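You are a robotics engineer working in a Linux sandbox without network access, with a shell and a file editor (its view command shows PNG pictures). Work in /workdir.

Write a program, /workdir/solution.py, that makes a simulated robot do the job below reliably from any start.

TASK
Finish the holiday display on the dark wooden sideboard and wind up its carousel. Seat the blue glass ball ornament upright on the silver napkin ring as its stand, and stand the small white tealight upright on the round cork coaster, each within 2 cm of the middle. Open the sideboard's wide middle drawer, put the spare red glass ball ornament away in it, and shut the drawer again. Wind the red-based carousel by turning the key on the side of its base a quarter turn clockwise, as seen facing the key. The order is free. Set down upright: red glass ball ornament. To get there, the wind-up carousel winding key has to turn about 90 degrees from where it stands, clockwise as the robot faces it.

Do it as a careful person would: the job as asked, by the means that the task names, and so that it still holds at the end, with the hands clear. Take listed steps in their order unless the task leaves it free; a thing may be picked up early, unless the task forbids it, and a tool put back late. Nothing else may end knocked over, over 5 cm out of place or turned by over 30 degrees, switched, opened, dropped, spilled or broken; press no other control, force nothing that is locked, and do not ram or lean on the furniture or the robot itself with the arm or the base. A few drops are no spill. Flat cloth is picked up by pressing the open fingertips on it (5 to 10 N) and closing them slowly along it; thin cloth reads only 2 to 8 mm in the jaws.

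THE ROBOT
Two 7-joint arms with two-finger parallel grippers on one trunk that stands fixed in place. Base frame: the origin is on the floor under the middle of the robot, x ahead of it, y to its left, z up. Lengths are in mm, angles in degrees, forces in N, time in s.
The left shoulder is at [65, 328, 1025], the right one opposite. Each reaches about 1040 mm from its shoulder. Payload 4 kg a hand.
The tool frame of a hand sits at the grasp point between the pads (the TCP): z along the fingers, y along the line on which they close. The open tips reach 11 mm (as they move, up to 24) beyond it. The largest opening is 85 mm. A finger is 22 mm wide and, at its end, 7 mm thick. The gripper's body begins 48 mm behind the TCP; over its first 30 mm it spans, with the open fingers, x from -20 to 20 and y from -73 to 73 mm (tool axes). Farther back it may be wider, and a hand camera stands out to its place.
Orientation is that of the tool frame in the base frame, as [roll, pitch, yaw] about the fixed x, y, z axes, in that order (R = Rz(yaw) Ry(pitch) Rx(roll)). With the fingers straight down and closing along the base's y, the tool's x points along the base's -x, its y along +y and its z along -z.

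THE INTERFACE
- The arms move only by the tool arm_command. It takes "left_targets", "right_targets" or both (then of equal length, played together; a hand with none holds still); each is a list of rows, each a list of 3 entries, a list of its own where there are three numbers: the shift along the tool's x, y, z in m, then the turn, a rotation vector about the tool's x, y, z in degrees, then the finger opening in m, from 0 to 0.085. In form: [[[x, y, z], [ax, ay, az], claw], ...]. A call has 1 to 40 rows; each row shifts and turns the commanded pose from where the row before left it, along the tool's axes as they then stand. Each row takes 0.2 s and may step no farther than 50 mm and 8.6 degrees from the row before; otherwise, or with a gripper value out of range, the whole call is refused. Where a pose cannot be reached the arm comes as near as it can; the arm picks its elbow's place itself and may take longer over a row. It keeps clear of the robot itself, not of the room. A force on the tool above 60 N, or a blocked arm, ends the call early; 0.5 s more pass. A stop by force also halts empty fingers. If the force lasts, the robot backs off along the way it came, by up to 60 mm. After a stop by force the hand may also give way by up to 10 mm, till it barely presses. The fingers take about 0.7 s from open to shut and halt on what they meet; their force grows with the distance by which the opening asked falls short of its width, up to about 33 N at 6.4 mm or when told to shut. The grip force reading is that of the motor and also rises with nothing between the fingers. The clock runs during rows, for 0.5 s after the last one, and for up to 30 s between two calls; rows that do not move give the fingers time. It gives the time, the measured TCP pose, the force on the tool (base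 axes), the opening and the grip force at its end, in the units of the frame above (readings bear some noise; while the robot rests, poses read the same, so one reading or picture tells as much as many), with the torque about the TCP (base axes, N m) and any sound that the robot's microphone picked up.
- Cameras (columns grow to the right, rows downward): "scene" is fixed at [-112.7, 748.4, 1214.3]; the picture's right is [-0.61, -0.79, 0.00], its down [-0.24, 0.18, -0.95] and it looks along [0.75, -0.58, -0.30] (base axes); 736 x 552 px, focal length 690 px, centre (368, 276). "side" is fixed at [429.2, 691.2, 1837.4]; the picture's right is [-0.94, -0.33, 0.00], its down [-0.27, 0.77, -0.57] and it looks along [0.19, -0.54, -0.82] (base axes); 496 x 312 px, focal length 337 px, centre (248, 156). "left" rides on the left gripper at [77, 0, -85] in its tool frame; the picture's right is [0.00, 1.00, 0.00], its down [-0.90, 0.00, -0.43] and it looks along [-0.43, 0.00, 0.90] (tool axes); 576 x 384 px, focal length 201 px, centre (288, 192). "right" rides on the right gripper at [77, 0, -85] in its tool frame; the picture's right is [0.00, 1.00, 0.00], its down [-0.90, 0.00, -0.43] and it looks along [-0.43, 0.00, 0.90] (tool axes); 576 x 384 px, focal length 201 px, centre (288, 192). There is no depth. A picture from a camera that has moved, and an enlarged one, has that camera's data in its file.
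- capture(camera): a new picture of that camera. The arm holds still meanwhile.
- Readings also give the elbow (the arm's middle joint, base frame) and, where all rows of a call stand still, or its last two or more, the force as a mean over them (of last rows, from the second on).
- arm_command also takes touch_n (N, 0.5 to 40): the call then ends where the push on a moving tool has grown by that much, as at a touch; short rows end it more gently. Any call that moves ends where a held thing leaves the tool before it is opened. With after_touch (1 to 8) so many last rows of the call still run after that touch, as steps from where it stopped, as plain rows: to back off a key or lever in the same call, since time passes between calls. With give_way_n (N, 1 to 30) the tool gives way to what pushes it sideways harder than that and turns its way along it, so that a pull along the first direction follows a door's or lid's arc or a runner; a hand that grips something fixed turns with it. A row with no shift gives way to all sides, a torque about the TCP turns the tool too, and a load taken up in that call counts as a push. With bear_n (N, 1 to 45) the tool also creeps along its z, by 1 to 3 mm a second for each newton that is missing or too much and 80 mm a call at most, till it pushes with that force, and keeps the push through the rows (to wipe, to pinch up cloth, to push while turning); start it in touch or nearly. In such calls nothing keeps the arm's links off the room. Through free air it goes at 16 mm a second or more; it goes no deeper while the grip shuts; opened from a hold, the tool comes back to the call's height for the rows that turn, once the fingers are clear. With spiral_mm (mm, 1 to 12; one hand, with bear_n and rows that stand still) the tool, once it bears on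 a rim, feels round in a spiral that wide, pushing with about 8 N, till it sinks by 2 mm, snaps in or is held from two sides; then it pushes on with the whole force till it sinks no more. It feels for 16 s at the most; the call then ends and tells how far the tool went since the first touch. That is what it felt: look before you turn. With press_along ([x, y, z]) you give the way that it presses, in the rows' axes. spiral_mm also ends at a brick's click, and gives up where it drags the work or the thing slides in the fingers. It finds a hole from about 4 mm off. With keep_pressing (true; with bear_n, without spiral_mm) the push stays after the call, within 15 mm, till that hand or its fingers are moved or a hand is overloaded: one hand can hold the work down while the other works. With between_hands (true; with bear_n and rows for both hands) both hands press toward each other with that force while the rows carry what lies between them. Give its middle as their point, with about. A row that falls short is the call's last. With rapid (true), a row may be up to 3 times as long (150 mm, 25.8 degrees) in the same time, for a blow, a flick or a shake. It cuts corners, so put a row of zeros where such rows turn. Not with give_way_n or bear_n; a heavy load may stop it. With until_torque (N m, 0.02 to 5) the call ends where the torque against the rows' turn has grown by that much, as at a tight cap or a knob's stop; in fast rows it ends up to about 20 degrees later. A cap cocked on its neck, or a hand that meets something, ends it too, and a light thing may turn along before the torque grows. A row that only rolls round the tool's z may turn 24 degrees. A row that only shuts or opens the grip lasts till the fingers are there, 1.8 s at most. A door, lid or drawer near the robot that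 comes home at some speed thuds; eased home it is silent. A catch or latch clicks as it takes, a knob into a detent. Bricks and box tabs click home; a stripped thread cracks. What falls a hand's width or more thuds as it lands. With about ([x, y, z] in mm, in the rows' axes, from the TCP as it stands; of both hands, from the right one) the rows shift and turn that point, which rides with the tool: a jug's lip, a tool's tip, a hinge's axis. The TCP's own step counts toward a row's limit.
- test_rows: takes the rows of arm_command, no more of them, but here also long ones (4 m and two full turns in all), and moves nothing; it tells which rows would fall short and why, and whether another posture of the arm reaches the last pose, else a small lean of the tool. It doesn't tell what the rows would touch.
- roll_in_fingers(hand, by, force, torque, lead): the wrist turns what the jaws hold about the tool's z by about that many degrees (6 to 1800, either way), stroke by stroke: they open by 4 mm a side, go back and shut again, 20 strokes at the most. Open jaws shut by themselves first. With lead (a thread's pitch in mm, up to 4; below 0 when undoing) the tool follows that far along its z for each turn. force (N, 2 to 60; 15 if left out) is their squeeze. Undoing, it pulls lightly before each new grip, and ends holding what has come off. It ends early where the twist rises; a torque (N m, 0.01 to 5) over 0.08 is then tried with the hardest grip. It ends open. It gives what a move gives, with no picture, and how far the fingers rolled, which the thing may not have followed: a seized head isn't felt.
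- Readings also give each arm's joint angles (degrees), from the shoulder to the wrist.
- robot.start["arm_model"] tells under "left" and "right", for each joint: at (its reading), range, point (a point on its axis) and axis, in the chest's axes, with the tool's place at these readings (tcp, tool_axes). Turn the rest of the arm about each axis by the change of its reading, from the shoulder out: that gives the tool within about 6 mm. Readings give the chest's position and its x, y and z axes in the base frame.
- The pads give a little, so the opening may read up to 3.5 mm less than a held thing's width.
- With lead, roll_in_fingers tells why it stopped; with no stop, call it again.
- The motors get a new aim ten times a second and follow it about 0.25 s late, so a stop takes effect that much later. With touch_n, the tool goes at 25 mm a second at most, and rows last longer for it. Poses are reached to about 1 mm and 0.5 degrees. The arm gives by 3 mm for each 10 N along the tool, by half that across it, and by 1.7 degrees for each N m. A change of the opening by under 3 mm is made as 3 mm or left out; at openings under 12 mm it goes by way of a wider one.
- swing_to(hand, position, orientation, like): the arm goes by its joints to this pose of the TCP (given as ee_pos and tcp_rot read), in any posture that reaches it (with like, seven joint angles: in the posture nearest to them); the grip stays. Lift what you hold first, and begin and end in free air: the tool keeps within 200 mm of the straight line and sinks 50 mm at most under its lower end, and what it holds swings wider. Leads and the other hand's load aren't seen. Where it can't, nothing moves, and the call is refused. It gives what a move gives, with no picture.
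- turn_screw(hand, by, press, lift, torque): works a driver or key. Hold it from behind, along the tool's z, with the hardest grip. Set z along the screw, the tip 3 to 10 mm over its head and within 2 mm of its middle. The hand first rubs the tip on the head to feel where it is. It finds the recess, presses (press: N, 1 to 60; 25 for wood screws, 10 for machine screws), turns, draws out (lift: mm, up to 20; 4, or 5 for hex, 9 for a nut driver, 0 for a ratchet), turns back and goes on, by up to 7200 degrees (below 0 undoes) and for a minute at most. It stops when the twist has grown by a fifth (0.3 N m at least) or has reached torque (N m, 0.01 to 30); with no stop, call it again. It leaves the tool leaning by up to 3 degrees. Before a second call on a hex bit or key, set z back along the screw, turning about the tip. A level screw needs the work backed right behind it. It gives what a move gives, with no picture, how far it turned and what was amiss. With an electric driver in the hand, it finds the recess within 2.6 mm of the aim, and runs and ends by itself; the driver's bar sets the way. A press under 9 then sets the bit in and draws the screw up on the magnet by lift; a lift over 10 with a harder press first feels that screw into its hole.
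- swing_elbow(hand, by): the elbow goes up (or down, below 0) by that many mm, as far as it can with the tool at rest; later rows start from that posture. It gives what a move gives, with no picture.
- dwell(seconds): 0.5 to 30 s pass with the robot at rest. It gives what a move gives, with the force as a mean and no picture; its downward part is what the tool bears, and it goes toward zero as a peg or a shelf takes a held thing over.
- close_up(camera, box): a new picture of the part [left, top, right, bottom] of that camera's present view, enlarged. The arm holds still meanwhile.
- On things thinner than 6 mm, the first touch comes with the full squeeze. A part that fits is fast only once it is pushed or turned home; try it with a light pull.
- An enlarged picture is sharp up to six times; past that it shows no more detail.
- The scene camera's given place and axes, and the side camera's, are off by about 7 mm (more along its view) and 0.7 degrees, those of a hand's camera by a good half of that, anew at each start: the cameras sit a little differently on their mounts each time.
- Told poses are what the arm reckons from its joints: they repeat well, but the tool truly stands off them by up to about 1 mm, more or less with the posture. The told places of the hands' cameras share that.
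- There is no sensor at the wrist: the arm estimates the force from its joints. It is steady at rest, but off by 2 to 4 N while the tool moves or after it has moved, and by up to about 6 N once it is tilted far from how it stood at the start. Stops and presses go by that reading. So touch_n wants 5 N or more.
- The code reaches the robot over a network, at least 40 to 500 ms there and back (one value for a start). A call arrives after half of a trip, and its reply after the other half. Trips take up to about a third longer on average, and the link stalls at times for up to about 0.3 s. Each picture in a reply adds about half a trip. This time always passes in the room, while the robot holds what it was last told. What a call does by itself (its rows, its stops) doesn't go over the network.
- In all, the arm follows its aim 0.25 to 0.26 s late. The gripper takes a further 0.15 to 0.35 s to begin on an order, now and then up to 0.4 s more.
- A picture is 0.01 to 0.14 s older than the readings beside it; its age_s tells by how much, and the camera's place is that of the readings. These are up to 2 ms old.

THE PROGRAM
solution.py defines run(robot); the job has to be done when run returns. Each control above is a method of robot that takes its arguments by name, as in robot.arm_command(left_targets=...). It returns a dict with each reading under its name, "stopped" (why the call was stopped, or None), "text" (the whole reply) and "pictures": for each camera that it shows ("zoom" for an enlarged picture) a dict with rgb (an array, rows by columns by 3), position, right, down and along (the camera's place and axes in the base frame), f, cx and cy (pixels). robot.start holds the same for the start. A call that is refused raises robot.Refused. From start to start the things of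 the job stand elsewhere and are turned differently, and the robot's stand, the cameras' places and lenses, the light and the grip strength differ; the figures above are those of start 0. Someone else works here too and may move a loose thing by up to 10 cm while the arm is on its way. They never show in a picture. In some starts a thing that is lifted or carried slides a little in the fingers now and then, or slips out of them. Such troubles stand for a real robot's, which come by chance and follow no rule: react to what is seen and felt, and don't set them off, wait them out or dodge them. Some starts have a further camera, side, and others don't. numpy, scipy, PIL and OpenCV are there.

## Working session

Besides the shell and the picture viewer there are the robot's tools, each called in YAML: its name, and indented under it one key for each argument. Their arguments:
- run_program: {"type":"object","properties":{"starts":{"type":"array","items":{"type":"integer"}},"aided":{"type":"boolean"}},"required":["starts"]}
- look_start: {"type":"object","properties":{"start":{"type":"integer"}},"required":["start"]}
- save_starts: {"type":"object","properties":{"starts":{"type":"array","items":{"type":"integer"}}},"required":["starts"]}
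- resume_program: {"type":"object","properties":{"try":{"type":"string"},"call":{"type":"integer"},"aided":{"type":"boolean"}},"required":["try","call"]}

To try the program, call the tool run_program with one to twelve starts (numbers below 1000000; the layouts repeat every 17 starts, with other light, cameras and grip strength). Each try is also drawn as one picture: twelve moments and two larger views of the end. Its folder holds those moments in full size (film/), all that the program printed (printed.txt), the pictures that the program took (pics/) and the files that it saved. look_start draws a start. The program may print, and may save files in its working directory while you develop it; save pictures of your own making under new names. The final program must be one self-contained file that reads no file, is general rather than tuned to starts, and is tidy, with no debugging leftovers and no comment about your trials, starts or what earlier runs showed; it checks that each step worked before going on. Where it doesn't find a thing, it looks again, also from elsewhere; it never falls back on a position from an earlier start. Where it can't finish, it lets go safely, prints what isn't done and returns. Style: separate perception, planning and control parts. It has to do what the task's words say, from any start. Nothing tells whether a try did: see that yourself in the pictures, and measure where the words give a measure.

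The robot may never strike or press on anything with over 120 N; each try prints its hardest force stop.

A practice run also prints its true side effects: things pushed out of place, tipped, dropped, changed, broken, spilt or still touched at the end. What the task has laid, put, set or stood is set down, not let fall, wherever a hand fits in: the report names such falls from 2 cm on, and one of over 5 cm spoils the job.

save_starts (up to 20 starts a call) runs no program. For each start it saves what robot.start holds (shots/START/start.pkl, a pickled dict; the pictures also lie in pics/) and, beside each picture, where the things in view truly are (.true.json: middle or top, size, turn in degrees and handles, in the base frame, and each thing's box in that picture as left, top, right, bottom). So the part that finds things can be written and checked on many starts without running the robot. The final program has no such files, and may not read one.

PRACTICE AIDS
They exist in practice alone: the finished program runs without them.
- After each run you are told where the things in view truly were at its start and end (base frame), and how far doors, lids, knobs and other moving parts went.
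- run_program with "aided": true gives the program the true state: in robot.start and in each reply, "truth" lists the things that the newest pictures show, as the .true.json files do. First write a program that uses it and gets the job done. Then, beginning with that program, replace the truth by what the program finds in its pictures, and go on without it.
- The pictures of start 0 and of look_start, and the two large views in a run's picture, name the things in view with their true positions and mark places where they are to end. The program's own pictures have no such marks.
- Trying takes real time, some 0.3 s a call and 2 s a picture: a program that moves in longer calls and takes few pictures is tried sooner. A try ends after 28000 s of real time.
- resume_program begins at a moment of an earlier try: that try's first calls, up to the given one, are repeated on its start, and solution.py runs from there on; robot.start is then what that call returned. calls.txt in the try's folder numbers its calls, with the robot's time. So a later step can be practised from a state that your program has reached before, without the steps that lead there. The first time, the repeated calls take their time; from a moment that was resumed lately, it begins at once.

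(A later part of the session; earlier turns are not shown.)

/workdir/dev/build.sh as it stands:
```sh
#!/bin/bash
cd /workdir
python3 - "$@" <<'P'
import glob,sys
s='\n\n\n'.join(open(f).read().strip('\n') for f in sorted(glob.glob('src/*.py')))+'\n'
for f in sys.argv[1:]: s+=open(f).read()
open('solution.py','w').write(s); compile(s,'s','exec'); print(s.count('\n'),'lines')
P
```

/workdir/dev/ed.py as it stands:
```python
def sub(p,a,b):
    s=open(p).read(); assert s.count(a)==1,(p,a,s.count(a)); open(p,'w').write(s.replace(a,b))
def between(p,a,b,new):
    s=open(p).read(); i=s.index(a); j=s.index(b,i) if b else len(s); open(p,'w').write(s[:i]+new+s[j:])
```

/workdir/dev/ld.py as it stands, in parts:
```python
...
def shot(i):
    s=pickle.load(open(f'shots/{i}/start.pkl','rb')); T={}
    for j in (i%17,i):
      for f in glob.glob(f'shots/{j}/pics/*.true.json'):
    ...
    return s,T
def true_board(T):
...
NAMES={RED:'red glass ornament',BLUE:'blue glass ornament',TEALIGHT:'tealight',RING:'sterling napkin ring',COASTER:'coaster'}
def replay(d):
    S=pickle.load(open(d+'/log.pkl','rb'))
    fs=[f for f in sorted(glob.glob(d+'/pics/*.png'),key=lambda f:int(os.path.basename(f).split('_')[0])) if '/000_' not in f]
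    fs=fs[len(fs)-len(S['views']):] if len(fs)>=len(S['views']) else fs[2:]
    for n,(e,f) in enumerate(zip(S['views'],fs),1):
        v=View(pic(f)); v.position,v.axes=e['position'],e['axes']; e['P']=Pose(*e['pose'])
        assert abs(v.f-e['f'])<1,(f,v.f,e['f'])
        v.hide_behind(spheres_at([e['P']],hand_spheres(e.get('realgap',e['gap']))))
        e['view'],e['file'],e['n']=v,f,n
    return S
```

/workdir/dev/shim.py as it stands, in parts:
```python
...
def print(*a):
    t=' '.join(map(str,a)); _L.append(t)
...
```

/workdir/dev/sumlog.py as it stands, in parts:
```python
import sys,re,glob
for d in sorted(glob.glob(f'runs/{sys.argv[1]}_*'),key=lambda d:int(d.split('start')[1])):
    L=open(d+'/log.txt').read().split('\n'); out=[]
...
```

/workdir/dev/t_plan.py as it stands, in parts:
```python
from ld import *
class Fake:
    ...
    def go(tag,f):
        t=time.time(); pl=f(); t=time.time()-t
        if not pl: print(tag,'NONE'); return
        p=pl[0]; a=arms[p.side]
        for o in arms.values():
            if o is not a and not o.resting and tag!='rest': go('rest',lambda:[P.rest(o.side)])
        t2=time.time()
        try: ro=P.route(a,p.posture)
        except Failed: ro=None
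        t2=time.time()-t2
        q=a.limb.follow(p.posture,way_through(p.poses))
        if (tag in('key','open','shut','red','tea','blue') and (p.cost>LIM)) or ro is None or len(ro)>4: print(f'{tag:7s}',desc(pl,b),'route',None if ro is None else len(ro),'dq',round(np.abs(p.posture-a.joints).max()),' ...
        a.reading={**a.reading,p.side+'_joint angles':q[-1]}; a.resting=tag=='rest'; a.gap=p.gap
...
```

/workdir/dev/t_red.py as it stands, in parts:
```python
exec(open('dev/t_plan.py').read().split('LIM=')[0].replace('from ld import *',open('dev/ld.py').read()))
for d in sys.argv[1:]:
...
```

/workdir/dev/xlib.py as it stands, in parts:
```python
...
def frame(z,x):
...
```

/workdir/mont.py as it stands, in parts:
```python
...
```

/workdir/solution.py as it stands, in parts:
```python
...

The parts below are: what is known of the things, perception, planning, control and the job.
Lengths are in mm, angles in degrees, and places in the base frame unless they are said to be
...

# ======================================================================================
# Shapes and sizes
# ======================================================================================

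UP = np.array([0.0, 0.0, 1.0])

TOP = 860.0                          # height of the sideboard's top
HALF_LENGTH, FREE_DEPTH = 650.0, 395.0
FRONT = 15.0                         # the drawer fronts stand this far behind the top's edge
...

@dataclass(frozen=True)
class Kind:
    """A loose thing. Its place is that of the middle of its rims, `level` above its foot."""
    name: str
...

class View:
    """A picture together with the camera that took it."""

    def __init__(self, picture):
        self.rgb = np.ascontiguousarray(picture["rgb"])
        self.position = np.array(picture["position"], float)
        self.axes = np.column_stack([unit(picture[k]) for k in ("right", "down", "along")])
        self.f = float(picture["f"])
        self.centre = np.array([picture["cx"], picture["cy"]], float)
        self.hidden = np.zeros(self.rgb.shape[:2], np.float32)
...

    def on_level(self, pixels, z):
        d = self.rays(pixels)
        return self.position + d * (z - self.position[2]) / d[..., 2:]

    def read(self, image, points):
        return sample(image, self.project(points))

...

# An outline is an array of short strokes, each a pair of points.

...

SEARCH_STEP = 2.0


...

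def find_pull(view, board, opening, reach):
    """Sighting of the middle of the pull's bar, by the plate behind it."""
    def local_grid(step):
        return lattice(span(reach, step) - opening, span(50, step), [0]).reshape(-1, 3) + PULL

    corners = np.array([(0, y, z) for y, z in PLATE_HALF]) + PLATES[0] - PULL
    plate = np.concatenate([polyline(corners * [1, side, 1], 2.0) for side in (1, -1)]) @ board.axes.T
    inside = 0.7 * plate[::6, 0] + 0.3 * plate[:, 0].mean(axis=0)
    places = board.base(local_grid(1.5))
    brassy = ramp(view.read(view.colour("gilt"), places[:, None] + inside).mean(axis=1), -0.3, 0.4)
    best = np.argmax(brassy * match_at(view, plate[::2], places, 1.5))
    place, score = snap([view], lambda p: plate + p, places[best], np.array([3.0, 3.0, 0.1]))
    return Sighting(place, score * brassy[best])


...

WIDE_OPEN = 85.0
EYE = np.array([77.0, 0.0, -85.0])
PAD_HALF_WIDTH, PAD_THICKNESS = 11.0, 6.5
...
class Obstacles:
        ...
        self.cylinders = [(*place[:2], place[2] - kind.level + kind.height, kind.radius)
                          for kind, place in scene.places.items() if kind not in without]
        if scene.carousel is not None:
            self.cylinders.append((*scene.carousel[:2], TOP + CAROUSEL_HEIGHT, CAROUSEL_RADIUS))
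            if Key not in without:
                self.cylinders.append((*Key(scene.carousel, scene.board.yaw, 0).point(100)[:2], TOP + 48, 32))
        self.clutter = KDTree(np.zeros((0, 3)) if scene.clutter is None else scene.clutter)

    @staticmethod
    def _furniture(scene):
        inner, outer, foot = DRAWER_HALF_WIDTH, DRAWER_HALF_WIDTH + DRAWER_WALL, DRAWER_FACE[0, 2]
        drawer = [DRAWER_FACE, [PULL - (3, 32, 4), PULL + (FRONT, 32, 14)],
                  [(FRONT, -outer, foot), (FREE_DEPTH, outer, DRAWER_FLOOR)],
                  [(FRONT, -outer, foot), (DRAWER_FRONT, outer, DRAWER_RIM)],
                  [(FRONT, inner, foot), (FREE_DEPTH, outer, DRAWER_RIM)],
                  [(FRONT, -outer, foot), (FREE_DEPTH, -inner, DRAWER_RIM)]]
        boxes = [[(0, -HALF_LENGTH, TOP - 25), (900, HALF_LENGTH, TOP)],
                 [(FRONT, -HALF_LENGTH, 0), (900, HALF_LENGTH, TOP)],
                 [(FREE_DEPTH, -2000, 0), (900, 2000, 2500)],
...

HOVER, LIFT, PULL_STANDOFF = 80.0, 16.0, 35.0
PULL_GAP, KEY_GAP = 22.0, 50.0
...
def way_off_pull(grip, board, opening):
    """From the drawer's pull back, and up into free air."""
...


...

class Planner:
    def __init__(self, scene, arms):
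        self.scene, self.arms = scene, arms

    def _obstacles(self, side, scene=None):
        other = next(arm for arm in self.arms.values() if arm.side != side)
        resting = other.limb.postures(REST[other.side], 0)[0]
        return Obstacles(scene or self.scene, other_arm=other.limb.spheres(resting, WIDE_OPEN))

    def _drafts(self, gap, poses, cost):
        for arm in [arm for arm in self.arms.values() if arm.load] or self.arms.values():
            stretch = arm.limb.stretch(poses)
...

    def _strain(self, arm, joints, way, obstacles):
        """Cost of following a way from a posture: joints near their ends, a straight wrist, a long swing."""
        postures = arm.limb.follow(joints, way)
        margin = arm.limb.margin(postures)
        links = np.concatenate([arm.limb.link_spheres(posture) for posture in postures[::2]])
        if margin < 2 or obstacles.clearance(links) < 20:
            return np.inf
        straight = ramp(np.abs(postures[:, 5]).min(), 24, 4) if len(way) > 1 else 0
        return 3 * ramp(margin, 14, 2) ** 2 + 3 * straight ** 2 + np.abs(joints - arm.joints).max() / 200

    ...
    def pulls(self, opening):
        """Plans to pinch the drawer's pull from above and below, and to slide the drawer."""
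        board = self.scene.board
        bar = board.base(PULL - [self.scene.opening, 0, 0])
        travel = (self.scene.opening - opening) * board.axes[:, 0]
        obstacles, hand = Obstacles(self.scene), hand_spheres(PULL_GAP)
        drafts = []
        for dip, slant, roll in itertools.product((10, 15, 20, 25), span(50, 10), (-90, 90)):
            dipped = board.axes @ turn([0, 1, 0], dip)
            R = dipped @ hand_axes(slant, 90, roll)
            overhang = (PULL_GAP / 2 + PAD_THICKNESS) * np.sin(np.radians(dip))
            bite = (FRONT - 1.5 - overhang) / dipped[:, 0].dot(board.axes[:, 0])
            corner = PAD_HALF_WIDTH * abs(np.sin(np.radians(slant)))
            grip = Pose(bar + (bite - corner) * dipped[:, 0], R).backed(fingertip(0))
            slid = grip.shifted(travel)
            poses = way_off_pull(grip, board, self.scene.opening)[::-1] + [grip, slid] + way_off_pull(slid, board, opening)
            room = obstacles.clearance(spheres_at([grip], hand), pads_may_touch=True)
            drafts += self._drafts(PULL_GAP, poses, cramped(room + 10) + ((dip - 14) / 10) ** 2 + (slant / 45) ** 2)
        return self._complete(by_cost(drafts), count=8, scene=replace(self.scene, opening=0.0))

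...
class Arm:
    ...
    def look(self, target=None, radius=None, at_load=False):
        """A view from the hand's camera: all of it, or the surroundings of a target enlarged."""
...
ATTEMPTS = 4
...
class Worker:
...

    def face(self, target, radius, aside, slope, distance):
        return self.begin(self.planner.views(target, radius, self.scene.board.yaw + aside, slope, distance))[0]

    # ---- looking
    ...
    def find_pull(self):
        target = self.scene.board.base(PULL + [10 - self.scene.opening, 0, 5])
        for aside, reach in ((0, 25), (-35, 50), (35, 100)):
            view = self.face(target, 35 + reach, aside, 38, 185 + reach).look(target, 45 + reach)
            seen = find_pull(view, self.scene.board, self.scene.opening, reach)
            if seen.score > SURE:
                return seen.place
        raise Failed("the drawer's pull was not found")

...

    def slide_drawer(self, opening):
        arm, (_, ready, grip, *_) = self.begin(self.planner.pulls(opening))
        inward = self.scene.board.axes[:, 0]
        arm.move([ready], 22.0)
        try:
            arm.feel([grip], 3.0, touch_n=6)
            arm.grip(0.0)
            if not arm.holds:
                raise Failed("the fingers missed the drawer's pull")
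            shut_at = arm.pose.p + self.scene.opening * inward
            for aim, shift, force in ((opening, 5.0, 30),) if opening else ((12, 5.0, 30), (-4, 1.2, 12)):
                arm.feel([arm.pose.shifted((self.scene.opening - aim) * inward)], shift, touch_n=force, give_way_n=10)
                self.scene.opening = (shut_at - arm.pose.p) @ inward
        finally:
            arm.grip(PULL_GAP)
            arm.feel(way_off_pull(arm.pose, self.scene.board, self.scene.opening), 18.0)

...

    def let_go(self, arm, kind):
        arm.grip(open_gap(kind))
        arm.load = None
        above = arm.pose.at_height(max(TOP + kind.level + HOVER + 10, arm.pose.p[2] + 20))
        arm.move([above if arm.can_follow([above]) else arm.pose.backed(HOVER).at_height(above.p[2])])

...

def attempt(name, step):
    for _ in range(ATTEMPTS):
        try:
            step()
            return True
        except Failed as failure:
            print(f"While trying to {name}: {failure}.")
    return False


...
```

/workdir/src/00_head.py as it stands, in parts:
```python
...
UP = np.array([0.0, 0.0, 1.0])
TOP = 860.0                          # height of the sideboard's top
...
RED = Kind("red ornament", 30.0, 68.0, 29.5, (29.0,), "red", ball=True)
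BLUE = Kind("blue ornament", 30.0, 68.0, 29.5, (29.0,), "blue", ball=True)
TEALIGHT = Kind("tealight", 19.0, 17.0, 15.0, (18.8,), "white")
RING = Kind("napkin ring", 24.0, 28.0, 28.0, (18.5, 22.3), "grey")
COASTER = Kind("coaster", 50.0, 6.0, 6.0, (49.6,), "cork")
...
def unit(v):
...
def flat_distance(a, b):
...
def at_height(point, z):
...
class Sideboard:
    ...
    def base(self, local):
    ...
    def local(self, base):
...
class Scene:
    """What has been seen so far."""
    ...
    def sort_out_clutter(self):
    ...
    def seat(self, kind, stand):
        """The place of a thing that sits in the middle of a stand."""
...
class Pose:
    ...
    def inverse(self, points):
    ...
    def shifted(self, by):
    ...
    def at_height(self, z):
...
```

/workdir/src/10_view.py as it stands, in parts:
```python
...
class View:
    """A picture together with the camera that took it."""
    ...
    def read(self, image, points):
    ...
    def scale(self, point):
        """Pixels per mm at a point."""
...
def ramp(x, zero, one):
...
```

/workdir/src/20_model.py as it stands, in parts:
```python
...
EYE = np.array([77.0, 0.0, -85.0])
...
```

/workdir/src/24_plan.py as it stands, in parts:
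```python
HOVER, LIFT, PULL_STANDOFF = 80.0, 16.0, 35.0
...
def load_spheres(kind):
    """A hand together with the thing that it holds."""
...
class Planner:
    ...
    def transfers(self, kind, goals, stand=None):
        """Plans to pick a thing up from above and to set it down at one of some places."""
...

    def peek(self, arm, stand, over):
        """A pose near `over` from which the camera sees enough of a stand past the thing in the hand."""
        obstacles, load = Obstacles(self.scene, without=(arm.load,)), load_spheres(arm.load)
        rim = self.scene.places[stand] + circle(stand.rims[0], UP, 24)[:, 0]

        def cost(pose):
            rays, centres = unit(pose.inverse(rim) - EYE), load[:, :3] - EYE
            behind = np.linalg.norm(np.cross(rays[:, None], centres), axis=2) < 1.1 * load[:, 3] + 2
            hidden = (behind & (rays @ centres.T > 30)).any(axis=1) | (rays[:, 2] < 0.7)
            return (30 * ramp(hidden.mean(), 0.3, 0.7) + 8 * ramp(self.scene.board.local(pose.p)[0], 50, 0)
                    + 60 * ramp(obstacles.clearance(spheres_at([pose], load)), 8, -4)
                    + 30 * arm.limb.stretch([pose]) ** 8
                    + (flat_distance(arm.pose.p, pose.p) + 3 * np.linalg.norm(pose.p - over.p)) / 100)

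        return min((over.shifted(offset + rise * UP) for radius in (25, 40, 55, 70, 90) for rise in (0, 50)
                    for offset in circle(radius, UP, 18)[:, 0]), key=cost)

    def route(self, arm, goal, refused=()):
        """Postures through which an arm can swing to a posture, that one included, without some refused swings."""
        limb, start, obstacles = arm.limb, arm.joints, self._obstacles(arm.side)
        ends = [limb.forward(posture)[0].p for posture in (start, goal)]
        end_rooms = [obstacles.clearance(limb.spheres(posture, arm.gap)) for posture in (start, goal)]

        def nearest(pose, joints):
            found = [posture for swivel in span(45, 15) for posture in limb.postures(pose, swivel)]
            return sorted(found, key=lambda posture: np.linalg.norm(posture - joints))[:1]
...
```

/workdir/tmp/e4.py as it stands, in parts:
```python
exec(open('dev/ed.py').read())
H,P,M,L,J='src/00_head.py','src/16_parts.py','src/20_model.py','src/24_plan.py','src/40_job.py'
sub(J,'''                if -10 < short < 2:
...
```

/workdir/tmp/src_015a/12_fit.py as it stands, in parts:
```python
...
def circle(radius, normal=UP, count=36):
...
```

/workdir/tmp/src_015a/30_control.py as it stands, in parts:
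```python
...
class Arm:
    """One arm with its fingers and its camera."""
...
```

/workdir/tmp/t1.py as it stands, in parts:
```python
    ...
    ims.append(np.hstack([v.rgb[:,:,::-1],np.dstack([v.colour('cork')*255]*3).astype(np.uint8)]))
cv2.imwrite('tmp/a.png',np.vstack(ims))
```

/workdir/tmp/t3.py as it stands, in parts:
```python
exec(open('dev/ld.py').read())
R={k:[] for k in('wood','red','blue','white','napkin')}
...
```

```bash
cd /workdir && cat > dev/t_peek.py <<'E'
exec(open('dev/t_plan.py').read().split('LIM=')[0].replace('from ld import *',open('dev/ld.py').read()))
import textwrap
src=open('src/24_plan.py').read(); body=textwrap.dedent(src[src.index('    def peek'):src.index('    def route')])
V=[]
for a in('8 * ramp(self.scene.board.local(pose.p)[0], 50, 0)','12 * ramp(self.scene.board.local(pose.p)[0], 110, 10)'):
    exec(body.replace('8 * ramp(self.scene.board.local(pose.p)[0], 50, 0)',a)); V.append(peek)
done=set()
for d in sorted(glob.glob('runs/01[35]_*')):
    i=int(d.split('start')[1])%17
    if i in done: continue
    done.add(i); S=pickle.load(open(d+'/log.pkl','rb')); s,T=shot(i); b=true_board(T)
    r=Fake(s); arms={h:Arm(r,h) for h in('left','right')}
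    sc=Scene(b); P=Planner(sc,arms)
    sc.places={k:at_height(T[n]['centre'],TOP+k.level) for k,n in NAMES.items()}; sc.carousel=b.base([135,-495,TOP]); sc.clutter=S['clutter']; sc.sort_out_clutter(); del sc.places[RED]; sc.places[TEALIGHT]=sc.seat(TEALIGHT,COASTER)
    p=P.transfers(BLUE,[sc.seat(BLUE,RING)],RING)[0]; a=arms[p.side]; a.load=BLUE; a.reading={**a.reading,p.side+'_ee_pos':p.poses[1].p}
    out=[]
    for f in V:
        pose=f(P,a,RING,p.poses[4].shifted(LIFT*UP)); load=load_spheres(BLUE); rim=sc.places[RING]+circle(RING.rims[0],UP,24)[:,0]
        rays,centres=unit(pose.inverse(rim)-EYE),load[:,:3]-EYE
        behind=np.linalg.norm(np.cross(rays[:,None],centres),axis=2)<1.1*load[:,3]+2
        h=((behind&(rays@centres.T>30)).any(axis=1)|(rays[:,2]<0.7)).mean()
        out+=[(b.local(pose.p)-b.local(sc.places[RING])).round(),round(h,2)]
    print(i,'ring x',b.local(sc.places[RING])[0].round(),'ball',(b.local(sc.places[BLUE])-b.local(sc.places[RING]))[:2].round(),*out)
E
python3 dev/t_peek.py
```

```text
14 ring x 212.0 ball [-9. 91.] [-12.  69.  38.] 0.21 [-12.  69.  38.] 0.21
15 ring x 85.0 ball [144.  69.] [-35.  61.  38.] 0.29 [-35.  61.  38.] 0.29
16 ring x 49.0 ball [124.  36.] [-16.  89.  38.] 0.33 [-35.  61.  38.] 0.21
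0 ring x 80.0 ball [76.  9.] [-35.  61.  38.] 0.17 [-35.  61.  38.] 0.17
1 ring x 74.0 ball [104.  41.] [-35.  61.  38.] 0.21 [-35.  61.  38.] 0.21
2 ring x 85.0 ball [145.  69.] [-16.  89.  38.] 0.0 [-16.  89.  38.] 0.0
3 ring x 95.0 ball [115.  23.] [-35.  61.  38.] 0.21 [-35.  61.  38.] 0.21
4 ring x 55.0 ball [89.  9.] [-16.  89.  38.] 0.25 [-16.  89.  38.] 0.25
5 ring x 77.0 ball [157.  64.] [-35.  61.  38.] 0.29 [-35.  61.  38.] 0.29
6 ring x 97.0 ball [113.  70.] [-35.  61.  38.] 0.21 [-35.  61.  38.] 0.21
7 ring x 67.0 ball [83. 36.] [-35. -61.  38.] 0.21 [-35. -61.  38.] 0.21
9 ring x 79.0 ball [89. 31.] [-30. -63.  38.] 0.21 [-23.  87.  88.] 0.25
10 ring x 91.0 ball [130.  57.] [-35.  61.  38.] 0.21 [-35.  61.  38.] 0.21
11 ring x 109.0 ball [135. 239.] [-35.  61.  38.] 0.29 [-35.  61.  38.] 0.29
8 ring x 132.0 ball [-72.  39.] [-66.  24.  38.] 0.0 [-35.  61.  38.] 0.21
```

```bash
cd /workdir && cat > tmp/e5.py <<'E'
exec(open('dev/ed.py').read())
H,V,F,T,P,M,L,C,J=['src/'+n+'.py' for n in '00_head 10_view 12_fit 14_things 16_parts 20_model 24_plan 30_control 40_job'.split()]
between(V,'    def on_level(self','    def read(self','')
sub(L,'    def _strain(self, arm, joints, way, obstacles):','    @staticmethod\n    def _strain(arm, joints, way, obstacles):')
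sub(J,'    def let_go(self, arm, kind):\n','    @staticmethod\n    def let_go(arm, kind):\n')
sub(L,'''            poses = way_off_pull(grip, board, self.scene.opening)[::-1] + [grip, slid] + way_off_pull(slid, board, opening)
''','''            way_in = way_off_pull(grip, board, self.scene.opening)[::-1]
            poses = way_in + [grip, slid] + way_off_pull(slid, board, opening)
''')
sub(L,'class Planner:\n','class Planner:\n    """Chooses the hand, its poses and the arm\'s posture for each action. It moves nothing."""\n\n')
sub(L,'HOVER, LIFT, PULL_STANDOFF =','# ---- plans\n\nHOVER, LIFT, PULL_STANDOFF =')
sub(M,'WIDE_OPEN = 85.0\nEYE = np.array([77.0, 0.0, -85.0])','# ---- the robot and what is in its way\n\nWIDE_OPEN = 85.0\nEYE = np.array([77.0, 0.0, -85.0])       # a hand\'s camera, in its tool frame')
sub(H,'@dataclass\nclass Sideboard:\n','''# ======================================================================================
# Frames and the state of the scene
# ======================================================================================

@dataclass
class Sideboard:
    """The local frame."""
''')
sub(H,"The parts below are: what is known of the things, perception, planning, control and the job.","The parts below are: shapes and sizes, the scene's state, perception, planning, control and the job.")
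sub(V,'class View:\n','# ---- pictures\n\nclass View:\n')
sub(F,'# An outline is an array of short strokes, each a pair of points.','# ---- outlines: arrays of short strokes, each a pair of points')
sub(T,'SEARCH_STEP = 2.0\n','# ---- the loose things\n\nSEARCH_STEP = 2.0\n')
sub(P,'def find_pull(view','# ---- the drawer and the carousel\n\ndef find_pull(view')
sub(J,'''def attempt(name, step):
    for _ in range(ATTEMPTS):
        try:
            step()
            return True
        except Failed as failure:
''','''def attempt(name, step):
    """Try a step a few times. A fit that a picture does not allow raises ValueError, and counts as a failure."""
    for _ in range(ATTEMPTS):
        try:
            step()
            return True
        except (Failed, ValueError) as failure:
''')
sub(J,'''        except Failed:
            if arm.load and arm.holds:''','''        except (Failed, ValueError):
            if arm.load and arm.holds:''')
sub(J,"((0, 25), (-35, 50), (35, 100))","((0, 28), (-35, 50), (35, 100))")
sub(J,"self.face(target, 35 + reach, aside, 38, 185 + reach).look(target, 45 + reach)","self.face(target, 32 + reach, aside, 38, 182 + reach).look(target, 42 + reach)")
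sub(J,'''    def slide_drawer(self, opening):
''','''    def slide_drawer(self, opening):
        """Pinch the pull and slide the drawer to an opening; to shut it, ease it home by touch."""
''')
sub(J,'''    def face(self, target, radius, aside, slope, distance):
''','''    def face(self, target, radius, aside, slope, distance):
        """Bring a hand's camera to where it sees a target. Gives that arm."""
''')
E
python3 tmp/e5.py && dev/build.sh && grep -n "open(\|pickle\|json\|truth\|import os" solution.py; python3 dev/t_plan.py 9 9 4 && cp solution.py tmp/solution_017.py
```

```text
1669 lines
== 9 [ 750. -219.    0.]
== 4 [635. 275.   0.]
```

run_program:
  starts: [1003,1004,1005,1006,1007,1008,1009,1010,1011,1012,1013,1014]

```text
start 1003: the program ran to its end; ended at 320 s after 200 calls; force stops 0; side effects: none; picture: runs/017_start1003/film.png
truly, at the start (base frame, mm): lowboy middle drawer middle [852.0, 375.0, 749.0], slid to 0.0 (shut 0.0, open 320.0); blue glass ornament middle [841.0, 90.0, 892.0], turned 180.0 degrees; sterling napkin ring middle [765.0, 81.0, 874.0], turned 177.0 degrees; tealight middle [771.0, 328.0, 868.0], turned 111.0 degrees; coaster middle [731.0, 190.0, 863.0], turned 180.0 degrees; red glass ornament middle [845.0, 207.0, 892.0], turned 175.0 degrees; wind-up carousel winding key middle [718.0, -133.0, 892.0], turned to 0.1 degrees (shut 0.0, open 360.0)
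truly, at the end (base frame, mm): lowboy middle drawer middle [852.0, 375.0, 749.0], slid to 0.0 (shut 0.0, open 320.0); blue glass ornament middle [766.0, 81.0, 915.0], turned -180.0 degrees; sterling napkin ring middle [766.0, 81.0, 874.0], turned 177.0 degrees; tealight middle [730.0, 189.0, 874.0], turned 100.0 degrees; coaster middle [731.0, 190.0, 863.0], turned 180.0 degrees; red glass ornament middle [855.0, 234.0, 755.0], turned 155.0 degrees; wind-up carousel winding key middle [718.0, -118.0, 879.0], turned to 91.4 degrees (shut 0.0, open 360.0)
truly, parts that move: lowboy middle drawer slides from 0 (shut) to 320 (open) mm: 0 at the start, 0 to 240.5 on the way, 0 at the end; wind-up carousel winding key turns from 0 (shut) to 360 (open) degrees: 0.1 at the start, 0.1 to 91.4 on the way, 91.4 at the end; wind-up carousel platform turns from 0 (shut) to 360 (open) degrees: -0 at the start, -0 to 230.7 on the way, 230.7 at the end; lowboy upper right drawer slides from 0 (shut) to 320 (open) mm: 0 at the start, 0 to 0 on the way, 0 at the end; lowboy lower right drawer slides from 0 (shut) to 320 (open) mm: 0 at the start, 0 to 0 on the way, 0 at the end
While trying to stand the tealight on the coaster: the left hand was stopped in row 5 (left hand): the held thing left the tool; the commanded pose is now the measured one.
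The job is done.

start 1004: the program ran to its end; ended at 364 s after 180 calls; force stops 0; side effects: none; picture: runs/017_start1004/film.png
truly, at the start (base frame, mm): lowboy middle drawer middle [852.0, 275.0, 749.0], slid to 0.0 (shut 0.0, open 320.0); blue glass ornament middle [863.0, 6.0, 892.0], turned -136.0 degrees; sterling napkin ring middle [759.0, -35.0, 874.0], turned -7.0 degrees; tealight middle [842.0, 329.0, 868.0], turned -25.0 degrees; coaster middle [742.0, 110.0, 863.0], turned -162.0 degrees; red glass ornament middle [874.0, 218.0, 892.0], turned -19.0 degrees; wind-up carousel winding key middle [718.0, -233.0, 892.0], turned to 0.1 degrees (shut 0.0, open 360.0)
truly, at the end (base frame, mm): lowboy middle drawer middle [852.0, 275.0, 749.0], slid to 0.0 (shut 0.0, open 320.0); blue glass ornament middle [760.0, -36.0, 915.0], turned -126.0 degrees; sterling napkin ring middle [760.0, -36.0, 874.0], turned -7.0 degrees; tealight middle [742.0, 109.0, 874.0], turned -44.0 degrees; coaster middle [742.0, 110.0, 863.0], turned -162.0 degrees; red glass ornament middle [855.0, 416.0, 755.0], turned 2.0 degrees; wind-up carousel winding key middle [718.0, -217.0, 879.0], turned to 89.6 degrees (shut 0.0, open 360.0)
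truly, parts that move: lowboy middle drawer slides from 0 (shut) to 320 (open) mm: 0 at the start, 0 to 239.3 on the way, 0 at the end; wind-up carousel winding key turns from 0 (shut) to 360 (open) degrees: 0.1 at the start, 0.1 to 89.6 on the way, 89.6 at the end; wind-up carousel platform turns from 0 (shut) to 360 (open) degrees: -0 at the start, -0 to 218.4 on the way, 218.4 at the end; lowboy upper right drawer slides from 0 (shut) to 320 (open) mm: 0 at the start, 0 to 0 on the way, 0 at the end; lowboy lower right drawer slides from 0 (shut) to 320 (open) mm: 0 at the start, 0 to 0 on the way, 0 at the end; lowboy upper left drawer slides from 0 (shut) to 320 (open) mm: 0 at the start, 0 to 0 on the way, 0 at the end
The job is done.

start 1005: the program ran to its end; ended at 387 s after 203 calls; force stops 0; side effects: none; picture: runs/017_start1005/film.png
truly, at the start (base frame, mm): lowboy middle drawer middle [902.0, 275.0, 749.0], slid to 0.0 (shut 0.0, open 320.0); blue glass ornament middle [965.0, -18.0, 892.0], turned -168.0 degrees; sterling napkin ring middle [820.0, -87.0, 874.0], turned 180.0 degrees; tealight middle [878.0, 255.0, 868.0], turned -21.0 degrees; coaster middle [804.0, 52.0, 863.0], turned 139.0 degrees; red glass ornament middle [945.0, 113.0, 892.0], turned -65.0 degrees; wind-up carousel winding key middle [768.0, -233.0, 892.0], turned to 0.1 degrees (shut 0.0, open 360.0)
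truly, at the end (base frame, mm): lowboy middle drawer middle [902.0, 275.0, 749.0], slid to 0.1 (shut 0.0, open 320.0); blue glass ornament middle [822.0, -88.0, 915.0], turned 174.0 degrees; sterling napkin ring middle [822.0, -88.0, 874.0], turned -180.0 degrees; tealight middle [804.0, 51.0, 874.0], turned -23.0 degrees; coaster middle [804.0, 51.0, 863.0], turned 139.0 degrees; red glass ornament middle [893.0, 121.0, 755.0], turned -115.0 degrees; wind-up carousel winding key middle [768.0, -216.0, 879.0], turned to 90.2 degrees (shut 0.0, open 360.0)
truly, parts that move: lowboy middle drawer slides from 0 (shut) to 320 (open) mm: 0 at the start, 0 to 240 on the way, 0.1 at the end; wind-up carousel winding key turns from 0 (shut) to 360 (open) degrees: 0.1 at the start, 0.1 to 90.2 on the way, 90.2 at the end; lowboy upper right drawer slides from 0 (shut) to 320 (open) mm: 0 at the start, 0 to 0 on the way, 0 at the end; wind-up carousel platform turns from 0 (shut) to 360 (open) degrees: -0 at the start, -0 to 232.4 on the way, 232.4 at the end; lowboy lower right drawer slides from 0 (shut) to 320 (open) mm: 0 at the start, 0 to 0 on the way, 0 at the end
While trying to stand the tealight on the coaster: the left hand was stopped in row 6 (left hand): the held thing left the tool; the commanded pose is now the measured one.
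The job is done.

start 1006: the program ran to its end; ended at 289 s after 175 calls; force stops 0; side effects: none; picture: runs/017_start1006/film.png
truly, at the start (base frame, mm): lowboy middle drawer middle [852.0, 375.0, 749.0], slid to 0.0 (shut 0.0, open 320.0); blue glass ornament middle [895.0, 71.0, 892.0], turned -59.0 degrees; sterling napkin ring middle [780.0, 48.0, 874.0], turned 17.0 degrees; tealight middle [760.0, 465.0, 868.0], turned -6.0 degrees; coaster middle [795.0, 202.0, 863.0], turned 168.0 degrees; red glass ornament middle [875.0, 328.0, 892.0], turned 29.0 degrees; wind-up carousel winding key middle [718.0, -133.0, 892.0], turned to 0.1 degrees (shut 0.0, open 360.0)
truly, at the end (base frame, mm): lowboy middle drawer middle [852.0, 375.0, 749.0], slid to 0.0 (shut 0.0, open 320.0); blue glass ornament middle [782.0, 48.0, 915.0], turned -40.0 degrees; sterling napkin ring middle [782.0, 48.0, 874.0], turned 17.0 degrees; tealight middle [795.0, 202.0, 874.0], turned -6.0 degrees; coaster middle [795.0, 202.0, 863.0], turned 168.0 degrees; red glass ornament middle [854.0, 235.0, 755.0], turned -1.0 degrees; wind-up carousel winding key middle [718.0, -120.0, 879.0], turned to 89.1 degrees (shut 0.0, open 360.0)
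truly, parts that move: lowboy middle drawer slides from 0 (shut) to 320 (open) mm: 0 at the start, 0 to 239.6 on the way, 0 at the end; wind-up carousel winding key turns from 0 (shut) to 360 (open) degrees: 0.1 at the start, 0.1 to 89.1 on the way, 89.1 at the end; wind-up carousel platform turns from 0 (shut) to 360 (open) degrees: -0 at the start, -0 to 232.4 on the way, 232.4 at the end; lowboy upper right drawer slides from 0 (shut) to 320 (open) mm: 0 at the start, 0 to 0 on the way, 0 at the end; lowboy lower right drawer slides from 0 (shut) to 320 (open) mm: 0 at the start, 0 to 0 on the way, 0 at the end; lowboy upper left drawer slides from 0 (shut) to 320 (open) mm: 0 at the start, 0 to 0 on the way, 0 at the end
The job is done.

start 1007: the program ran to its end; ended at 384 s after 209 calls; force stops 0; side effects: none; picture: runs/017_start1007/film.png
truly, at the start (base frame, mm): lowboy middle drawer middle [802.0, 275.0, 749.0], slid to 0.0 (shut 0.0, open 320.0); blue glass ornament middle [779.0, -72.0, 892.0], turned 167.0 degrees; sterling napkin ring middle [690.0, -81.0, 874.0], turned 178.0 degrees; tealight middle [782.0, 176.0, 868.0], turned 158.0 degrees; coaster middle [720.0, 52.0, 863.0], turned 180.0 degrees; red glass ornament middle [869.0, 34.0, 892.0], turned -66.0 degrees; wind-up carousel winding key middle [668.0, -233.0, 892.0], turned to 0.1 degrees (shut 0.0, open 360.0)
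truly, at the end (base frame, mm): lowboy middle drawer middle [802.0, 275.0, 749.0], slid to 0.0 (shut 0.0, open 320.0); blue glass ornament middle [690.0, -80.0, 915.0], turned 178.0 degrees; sterling napkin ring middle [690.0, -80.0, 874.0], turned 178.0 degrees; tealight middle [720.0, 53.0, 874.0], turned 148.0 degrees; coaster middle [720.0, 52.0, 863.0], turned -180.0 degrees; red glass ornament middle [798.0, 142.0, 755.0], turned -88.0 degrees; wind-up carousel winding key middle [668.0, -217.0, 879.0], turned to 92.7 degrees (shut 0.0, open 360.0)
truly, parts that move: lowboy middle drawer slides from 0 (shut) to 320 (open) mm: 0 at the start, 0 to 241.9 on the way, 0 at the end; wind-up carousel winding key turns from 0 (shut) to 360 (open) degrees: 0.1 at the start, 0.1 to 92.7 on the way, 92.7 at the end; wind-up carousel platform turns from 0 (shut) to 360 (open) degrees: -0 at the start, -0 to 235.2 on the way, 235.2 at the end; lowboy upper right drawer slides from 0 (shut) to 320 (open) mm: 0 at the start, 0 to 0 on the way, 0 at the end; lowboy lower right drawer slides from 0 (shut) to 320 (open) mm: 0 at the start, 0 to 0 on the way, 0 at the end
While trying to put the red ornament into the drawer: the red ornament is no longer where it was seen.
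The job is done.

start 1008: the program ran to its end; ended at 301 s after 175 calls; force stops 0; side effects: none; picture: runs/017_start1008/film.png
truly, at the start (base frame, mm): lowboy middle drawer middle [852.0, 275.0, 749.0], slid to 0.0 (shut 0.0, open 320.0); blue glass ornament middle [919.0, 55.0, 892.0], turned 33.0 degrees; sterling napkin ring middle [762.0, -9.0, 874.0], turned 103.0 degrees; tealight middle [751.0, 420.0, 868.0], turned -107.0 degrees; coaster middle [771.0, 104.0, 863.0], turned -45.0 degrees; red glass ornament middle [856.0, 329.0, 892.0], turned 88.0 degrees; wind-up carousel winding key middle [718.0, -233.0, 892.0], turned to 0.1 degrees (shut 0.0, open 360.0)
truly, at the end (base frame, mm): lowboy middle drawer middle [852.0, 275.0, 749.0], slid to 0.0 (shut 0.0, open 320.0); blue glass ornament middle [763.0, -9.0, 915.0], turned 49.0 degrees; sterling napkin ring middle [763.0, -9.0, 874.0], turned 103.0 degrees; tealight middle [770.0, 105.0, 874.0], turned -107.0 degrees; coaster middle [771.0, 104.0, 863.0], turned -45.0 degrees; red glass ornament middle [863.0, 414.0, 755.0], turned 88.0 degrees; wind-up carousel winding key middle [718.0, -219.0, 879.0], turned to 90.1 degrees (shut 0.0, open 360.0)
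truly, parts that move: lowboy middle drawer slides from 0 (shut) to 320 (open) mm: 0 at the start, 0 to 239.4 on the way, 0 at the end; wind-up carousel winding key turns from 0 (shut) to 360 (open) degrees: 0.1 at the start, 0.1 to 90.1 on the way, 90.1 at the end; lowboy upper right drawer slides from 0 (shut) to 320 (open) mm: 0 at the start, 0 to 0 on the way, 0 at the end; wind-up carousel platform turns from 0 (shut) to 360 (open) degrees: -0 at the start, -0 to 218.7 on the way, 218.7 at the end; lowboy lower right drawer slides from 0 (shut) to 320 (open) mm: 0 at the start, 0 to 0 on the way, 0 at the end; lowboy upper left drawer slides from 0 (shut) to 320 (open) mm: 0 at the start, 0 to 0 on the way, 0 at the end; lowboy lower left drawer slides from 0 (shut) to 320 (open) mm: 0 at the start, 0 to 0 on the way, 0 at the end
The job is done.

start 1009: the program ran to its end; ended at 336 s after 202 calls; force stops 0; side effects: none; picture: runs/017_start1009/film.png
truly, at the start (base frame, mm): lowboy middle drawer middle [802.0, 325.0, 749.0], slid to 0.0 (shut 0.0, open 320.0); blue glass ornament middle [845.0, 70.0, 892.0], turned 65.0 degrees; sterling napkin ring middle [732.0, 0.0, 874.0], turned -180.0 degrees; tealight middle [741.0, 219.0, 868.0], turned 59.0 degrees; coaster middle [687.0, 113.0, 863.0], turned -90.0 degrees; red glass ornament middle [847.0, 305.0, 892.0], turned -9.0 degrees; wind-up carousel winding key middle [668.0, -183.0, 892.0], turned to 0.1 degrees (shut 0.0, open 360.0); wind-up carousel platform middle [770.0, -170.0, 997.0], turned to -0.0 degrees (shut 0.0, open 360.0)
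truly, at the end (base frame, mm): lowboy middle drawer middle [802.0, 325.0, 749.0], slid to 0.0 (shut 0.0, open 320.0); blue glass ornament middle [733.0, 0.0, 915.0], turned 55.0 degrees; sterling napkin ring middle [733.0, 0.0, 874.0], turned -180.0 degrees; tealight middle [687.0, 112.0, 874.0], turned 39.0 degrees; coaster middle [687.0, 113.0, 863.0], turned -90.0 degrees; red glass ornament middle [801.0, 195.0, 755.0], turned -38.0 degrees; wind-up carousel winding key middle [668.0, -169.0, 879.0], turned to 87.4 degrees (shut 0.0, open 360.0)
truly, parts that move: lowboy middle drawer slides from 0 (shut) to 320 (open) mm: 0 at the start, 0 to 236.1 on the way, 0 at the end; wind-up carousel winding key turns from 0 (shut) to 360 (open) degrees: 0.1 at the start, 0.1 to 87.4 on the way, 87.4 at the end; wind-up carousel platform turns from 0 (shut) to 360 (open) degrees: -0 at the start, -0 to 213.2 on the way, 213.2 at the end; lowboy upper right drawer slides from 0 (shut) to 320 (open) mm: 0 at the start, 0 to 0 on the way, 0 at the end; lowboy lower right drawer slides from 0 (shut) to 320 (open) mm: 0 at the start, 0 to 0 on the way, 0 at the end
While trying to put the red ornament into the drawer: the red ornament is no longer where it was seen.
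The job is done.

start 1010: the program ran to its end; ended at 330 s after 175 calls; force stops 0; side effects: none; picture: runs/017_start1010/film.png
truly, at the start (base frame, mm): lowboy middle drawer middle [902.0, 275.0, 749.0], slid to 0.0 (shut 0.0, open 320.0); blue glass ornament middle [885.0, -30.0, 892.0], turned -142.0 degrees; sterling napkin ring middle [802.0, -66.0, 874.0], turned -15.0 degrees; tealight middle [887.0, 142.0, 868.0], turned 91.0 degrees; coaster middle [795.0, 90.0, 863.0], turned 180.0 degrees; red glass ornament middle [844.0, 327.0, 892.0], turned -122.0 degrees; wind-up carousel winding key middle [768.0, -233.0, 892.0], turned to 0.1 degrees (shut 0.0, open 360.0)
truly, at the end (base frame, mm): lowboy middle drawer middle [902.0, 275.0, 749.0], slid to 0.0 (shut 0.0, open 320.0); blue glass ornament middle [803.0, -67.0, 915.0], turned -152.0 degrees; sterling napkin ring middle [803.0, -67.0, 874.0], turned -15.0 degrees; tealight middle [794.0, 89.0, 874.0], turned 90.0 degrees; coaster middle [795.0, 89.0, 863.0], turned 180.0 degrees; red glass ornament middle [913.0, 416.0, 755.0], turned -131.0 degrees; wind-up carousel winding key middle [768.0, -218.0, 879.0], turned to 85.5 degrees (shut 0.0, open 360.0)
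truly, parts that move: lowboy middle drawer slides from 0 (shut) to 320 (open) mm: 0 at the start, 0 to 240.3 on the way, 0 at the end; wind-up carousel winding key turns from 0 (shut) to 360 (open) degrees: 0.1 at the start, 0.1 to 85.5 on the way, 85.5 at the end; lowboy upper right drawer slides from 0 (shut) to 320 (open) mm: 0 at the start, 0 to 0 on the way, 0 at the end; wind-up carousel platform turns from 0 (shut) to 360 (open) degrees: -0 at the start, -0 to 202.9 on the way, 202.9 at the end; lowboy lower right drawer slides from 0 (shut) to 320 (open) mm: 0 at the start, 0 to 0 on the way, 0 at the end; lowboy upper left drawer slides from 0 (shut) to 320 (open) mm: 0 at the start, 0 to 0 on the way, 0 at the end
The job is done.

start 1011: the program ran to its end; ended at 384 s after 178 calls; force stops 0; side effects: none; picture: runs/017_start1011/film.png
truly, at the start (base frame, mm): lowboy middle drawer middle [802.0, 325.0, 749.0], slid to 0.0 (shut 0.0, open 320.0); blue glass ornament middle [695.0, 43.0, 892.0], turned 8.0 degrees; sterling napkin ring middle [767.0, 4.0, 874.0], turned -81.0 degrees; tealight middle [902.0, 341.0, 868.0], turned 41.0 degrees; coaster middle [720.0, 160.0, 863.0], turned -154.0 degrees; red glass ornament middle [764.0, 292.0, 892.0], turned -76.0 degrees; wind-up carousel winding key middle [668.0, -183.0, 892.0], turned to 0.1 degrees (shut 0.0, open 360.0); wind-up carousel platform middle [770.0, -170.0, 997.0], turned to -0.0 degrees (shut 0.0, open 360.0); wind-up carousel middle [770.0, -170.0, 887.0], turned -90.0 degrees; village fir tree middle [776.0, 464.0, 905.0], turned 180.0 degrees
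truly, at the end (base frame, mm): lowboy middle drawer middle [802.0, 325.0, 749.0], slid to 0.0 (shut 0.0, open 320.0); blue glass ornament middle [767.0, 3.0, 915.0], turned 8.0 degrees; sterling napkin ring middle [767.0, 3.0, 874.0], turned -81.0 degrees; tealight middle [720.0, 160.0, 874.0], turned 20.0 degrees; coaster middle [720.0, 160.0, 863.0], turned -154.0 degrees; red glass ornament middle [808.0, 191.0, 755.0], turned -98.0 degrees; wind-up carousel winding key middle [668.0, -169.0, 879.0], turned to 89.9 degrees (shut 0.0, open 360.0)
truly, parts that move: lowboy middle drawer slides from 0 (shut) to 320 (open) mm: 0 at the start, 0 to 236.2 on the way, 0 at the end; wind-up carousel winding key turns from 0 (shut) to 360 (open) degrees: 0.1 at the start, 0.1 to 89.9 on the way, 89.9 at the end; wind-up carousel platform turns from 0 (shut) to 360 (open) degrees: -0 at the start, -0 to 253 on the way, 253 at the end; lowboy upper right drawer slides from 0 (shut) to 320 (open) mm: 0 at the start, 0 to 0 on the way, 0 at the end; lowboy lower right drawer slides from 0 (shut) to 320 (open) mm: 0 at the start, 0 to 0 on the way, 0 at the end
The job is done.

start 1012: the program ran to its end; ended at 310 s after 176 calls; force stops 0; side effects: none; picture: runs/017_start1012/film.png
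truly, at the start (base frame, mm): lowboy middle drawer middle [867.0, -337.0, 749.0], slid to 0.0 (shut 0.0, open 320.0); blue glass ornament middle [692.0, -515.0, 892.0], turned -174.0 degrees; sterling napkin ring middle [607.0, -474.0, 874.0], turned -69.0 degrees; tealight middle [870.0, -255.0, 868.0], turned -160.0 degrees; coaster middle [651.0, -382.0, 863.0], turned 135.0 degrees; red glass ornament middle [822.0, -313.0, 892.0], turned 153.0 degrees; wind-up carousel winding key middle [414.0, -602.0, 892.0], turned to 0.1 degrees (shut 0.0, open 360.0); wind-up carousel platform middle [495.0, -665.0, 997.0], turned to -0.0 degrees (shut 0.0, open 360.0); wind-up carousel middle [495.0, -665.0, 887.0], turned -135.0 degrees; village chapel middle [719.0, -674.0, 984.0], turned -145.0 degrees; village boathouse middle [598.0, -800.0, 914.0], turned -136.0 degrees
truly, at the end (base frame, mm): lowboy middle drawer middle [867.0, -337.0, 749.0], slid to 0.0 (shut 0.0, open 320.0); blue glass ornament middle [607.0, -474.0, 915.0], turned -174.0 degrees; sterling napkin ring middle [607.0, -474.0, 874.0], turned -69.0 degrees; tealight middle [650.0, -381.0, 874.0], turned 159.0 degrees; coaster middle [651.0, -382.0, 863.0], turned 135.0 degrees; red glass ornament middle [785.0, -436.0, 755.0], turned 74.0 degrees; wind-up carousel winding key middle [424.0, -591.0, 879.0], turned to 87.8 degrees (shut 0.0, open 360.0); wind-up carousel platform middle [496.0, -664.0, 997.0], turned to 217.2 degrees (shut 0.0, open 360.0)
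truly, parts that move: lowboy middle drawer slides from 0 (shut) to 320 (open) mm: 0 at the start, 0 to 241.9 on the way, 0 at the end; wind-up carousel winding key turns from 0 (shut) to 360 (open) degrees: 0.1 at the start, 0.1 to 87.8 on the way, 87.8 at the end; wind-up carousel platform turns from 0 (shut) to 360 (open) degrees: -0 at the start, -0 to 217.2 on the way, 217.2 at the end; lowboy upper right drawer slides from 0 (shut) to 320 (open) mm: 0 at the start, 0 to 0 on the way, 0 at the end; lowboy lower right drawer slides from 0 (shut) to 320 (open) mm: 0 at the start, 0 to 0 on the way, 0 at the end
The job is done.

start 1013: the program ran to its end; ended at 365 s after 179 calls; force stops 0; side effects: none; picture: runs/017_start1013/film.png
truly, at the start (base frame, mm): lowboy middle drawer middle [852.0, 375.0, 749.0], slid to 0.0 (shut 0.0, open 320.0); blue glass ornament middle [906.0, 123.0, 892.0], turned 123.0 degrees; sterling napkin ring middle [776.0, 66.0, 874.0], turned -173.0 degrees; tealight middle [805.0, 354.0, 868.0], turned -1.0 degrees; coaster middle [757.0, 210.0, 863.0], turned -74.0 degrees; red glass ornament middle [735.0, 377.0, 892.0], turned 178.0 degrees; wind-up carousel winding key middle [718.0, -133.0, 892.0], turned to 0.1 degrees (shut 0.0, open 360.0)
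truly, at the end (base frame, mm): lowboy middle drawer middle [852.0, 375.0, 749.0], slid to 0.0 (shut 0.0, open 320.0); blue glass ornament middle [777.0, 65.0, 915.0], turned 133.0 degrees; sterling napkin ring middle [777.0, 65.0, 874.0], turned -173.0 degrees; tealight middle [757.0, 210.0, 874.0], turned -11.0 degrees; coaster middle [758.0, 210.0, 863.0], turned -74.0 degrees; red glass ornament middle [843.0, 244.0, 755.0], turned 129.0 degrees; wind-up carousel winding key middle [718.0, -117.0, 879.0], turned to 84.7 degrees (shut 0.0, open 360.0)
truly, parts that move: lowboy middle drawer slides from 0 (shut) to 320 (open) mm: 0 at the start, 0 to 239 on the way, 0 at the end; wind-up carousel winding key turns from 0 (shut) to 360 (open) degrees: 0.1 at the start, 0.1 to 84.7 on the way, 84.7 at the end; wind-up carousel platform turns from 0 (shut) to 360 (open) degrees: -0 at the start, -0 to 225.7 on the way, 225.7 at the end; lowboy upper right drawer slides from 0 (shut) to 320 (open) mm: 0 at the start, 0 to 0 on the way, 0 at the end; lowboy lower right drawer slides from 0 (shut) to 320 (open) mm: 0 at the start, 0 to 0 on the way, 0 at the end
The job is done.

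start 1014: the program ran to its end; ended at 372 s after 180 calls; force stops 0; side effects: none; picture: runs/017_start1014/film.png
truly, at the start (base frame, mm): lowboy middle drawer middle [902.0, 275.0, 749.0], slid to 0.0 (shut 0.0, open 320.0); blue glass ornament middle [979.0, 231.0, 892.0], turned 79.0 degrees; sterling napkin ring middle [844.0, -8.0, 874.0], turned -26.0 degrees; tealight middle [963.0, 72.0, 868.0], turned -147.0 degrees; coaster middle [796.0, 123.0, 863.0], turned 71.0 degrees; red glass ornament middle [900.0, 248.0, 892.0], turned 179.0 degrees; wind-up carousel winding key middle [768.0, -233.0, 892.0], turned to 0.1 degrees (shut 0.0, open 360.0)
truly, at the end (base frame, mm): lowboy middle drawer middle [902.0, 275.0, 749.0], slid to 0.0 (shut 0.0, open 320.0); blue glass ornament middle [845.0, -8.0, 915.0], turned 79.0 degrees; sterling napkin ring middle [845.0, -8.0, 874.0], turned -26.0 degrees; tealight middle [795.0, 123.0, 874.0], turned -146.0 degrees; coaster middle [796.0, 123.0, 863.0], turned 71.0 degrees; red glass ornament middle [903.0, 415.0, 755.0], turned -141.0 degrees; wind-up carousel winding key middle [768.0, -215.0, 879.0], turned to 89.4 degrees (shut 0.0, open 360.0)
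truly, parts that move: lowboy middle drawer slides from 0 (shut) to 320 (open) mm: 0 at the start, 0 to 239.1 on the way, 0 at the end; wind-up carousel winding key turns from 0 (shut) to 360 (open) degrees: 0.1 at the start, 0.1 to 89.4 on the way, 89.4 at the end; lowboy upper right drawer slides from 0 (shut) to 320 (open) mm: 0 at the start, 0 to 0 on the way, 0 at the end; wind-up carousel platform turns from 0 (shut) to 360 (open) degrees: -0 at the start, -0 to 235.3 on the way, 235.3 at the end; lowboy lower right drawer slides from 0 (shut) to 320 (open) mm: 0 at the start, 0 to 0 on the way, 0 at the end; lowboy upper left drawer slides from 0 (shut) to 320 (open) mm: 0 at the start, 0 to 0 on the way, 0 at the end; lowboy lower left drawer slides from 0 (shut) to 320 (open) mm: 0 at the start, 0 to 0 on the way, 0 at the end
The job is done.
```

```bash
cd /workdir && cat > dev/ends.py <<'E'
exec(open('dev/ld.py').read())
cols=[]
for d in sorted(glob.glob(f'runs/{sys.argv[1]}_*')):
    s=int(d.split('start')[1]); T=shot(s%17)[1]; b=true_board(T)
    fs=sorted(glob.glob(d+'/pics/*zoom*.png'),key=lambda f:int(os.path.basename(f).split('_')[0]))
    def aim(f,z):
        c=json.load(open(f[:-4]+'.json')); c['rgb']=np.zeros((384,576,3),np.uint8); v=View(c); r=v.rays([288,192]); p=v.position+r*(z-v.position[2])/r[2]; return b.local(p),192/v.scale(p)
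    red=[f for f in fs if (lambda p,r:-170<p[0]<-30 and 60<abs(p[1])<190 and r<80)(*aim(f,752.5))]
    def near(n,z,rad): return [f for f in fs if (lambda p,r:flat_distance(p,b.local(T[n]['centre']))<25 and abs(r-rad)<8)(*aim(f,z))]
    ims=[]
    for g in (near(NAMES[RING],911.5,70),near('coaster',866,100),red):
        im=cv2.resize(cv2.imread(g[-1])[32:352,128:448],(200,200),interpolation=cv2.INTER_AREA) if g else np.zeros((200,200,3),np.uint8); ims.append(im)
    cv2.putText(ims[0],str(s),(3,18),0,.6,(0,255,255),2); cols.append(np.hstack(ims))
while len(cols)%3: cols.append(cols[0]*0)
cv2.imwrite('tmp/a.png',np.vstack([np.hstack(cols[i:i+3]) for i in range(0,len(cols),3)]))
E
python3 dev/ends.py 017; grep -n -B4 -A3 "left the tool" runs/017_start100[35]/calls.txt | cut -c1-220
```

```text
(no output)
```

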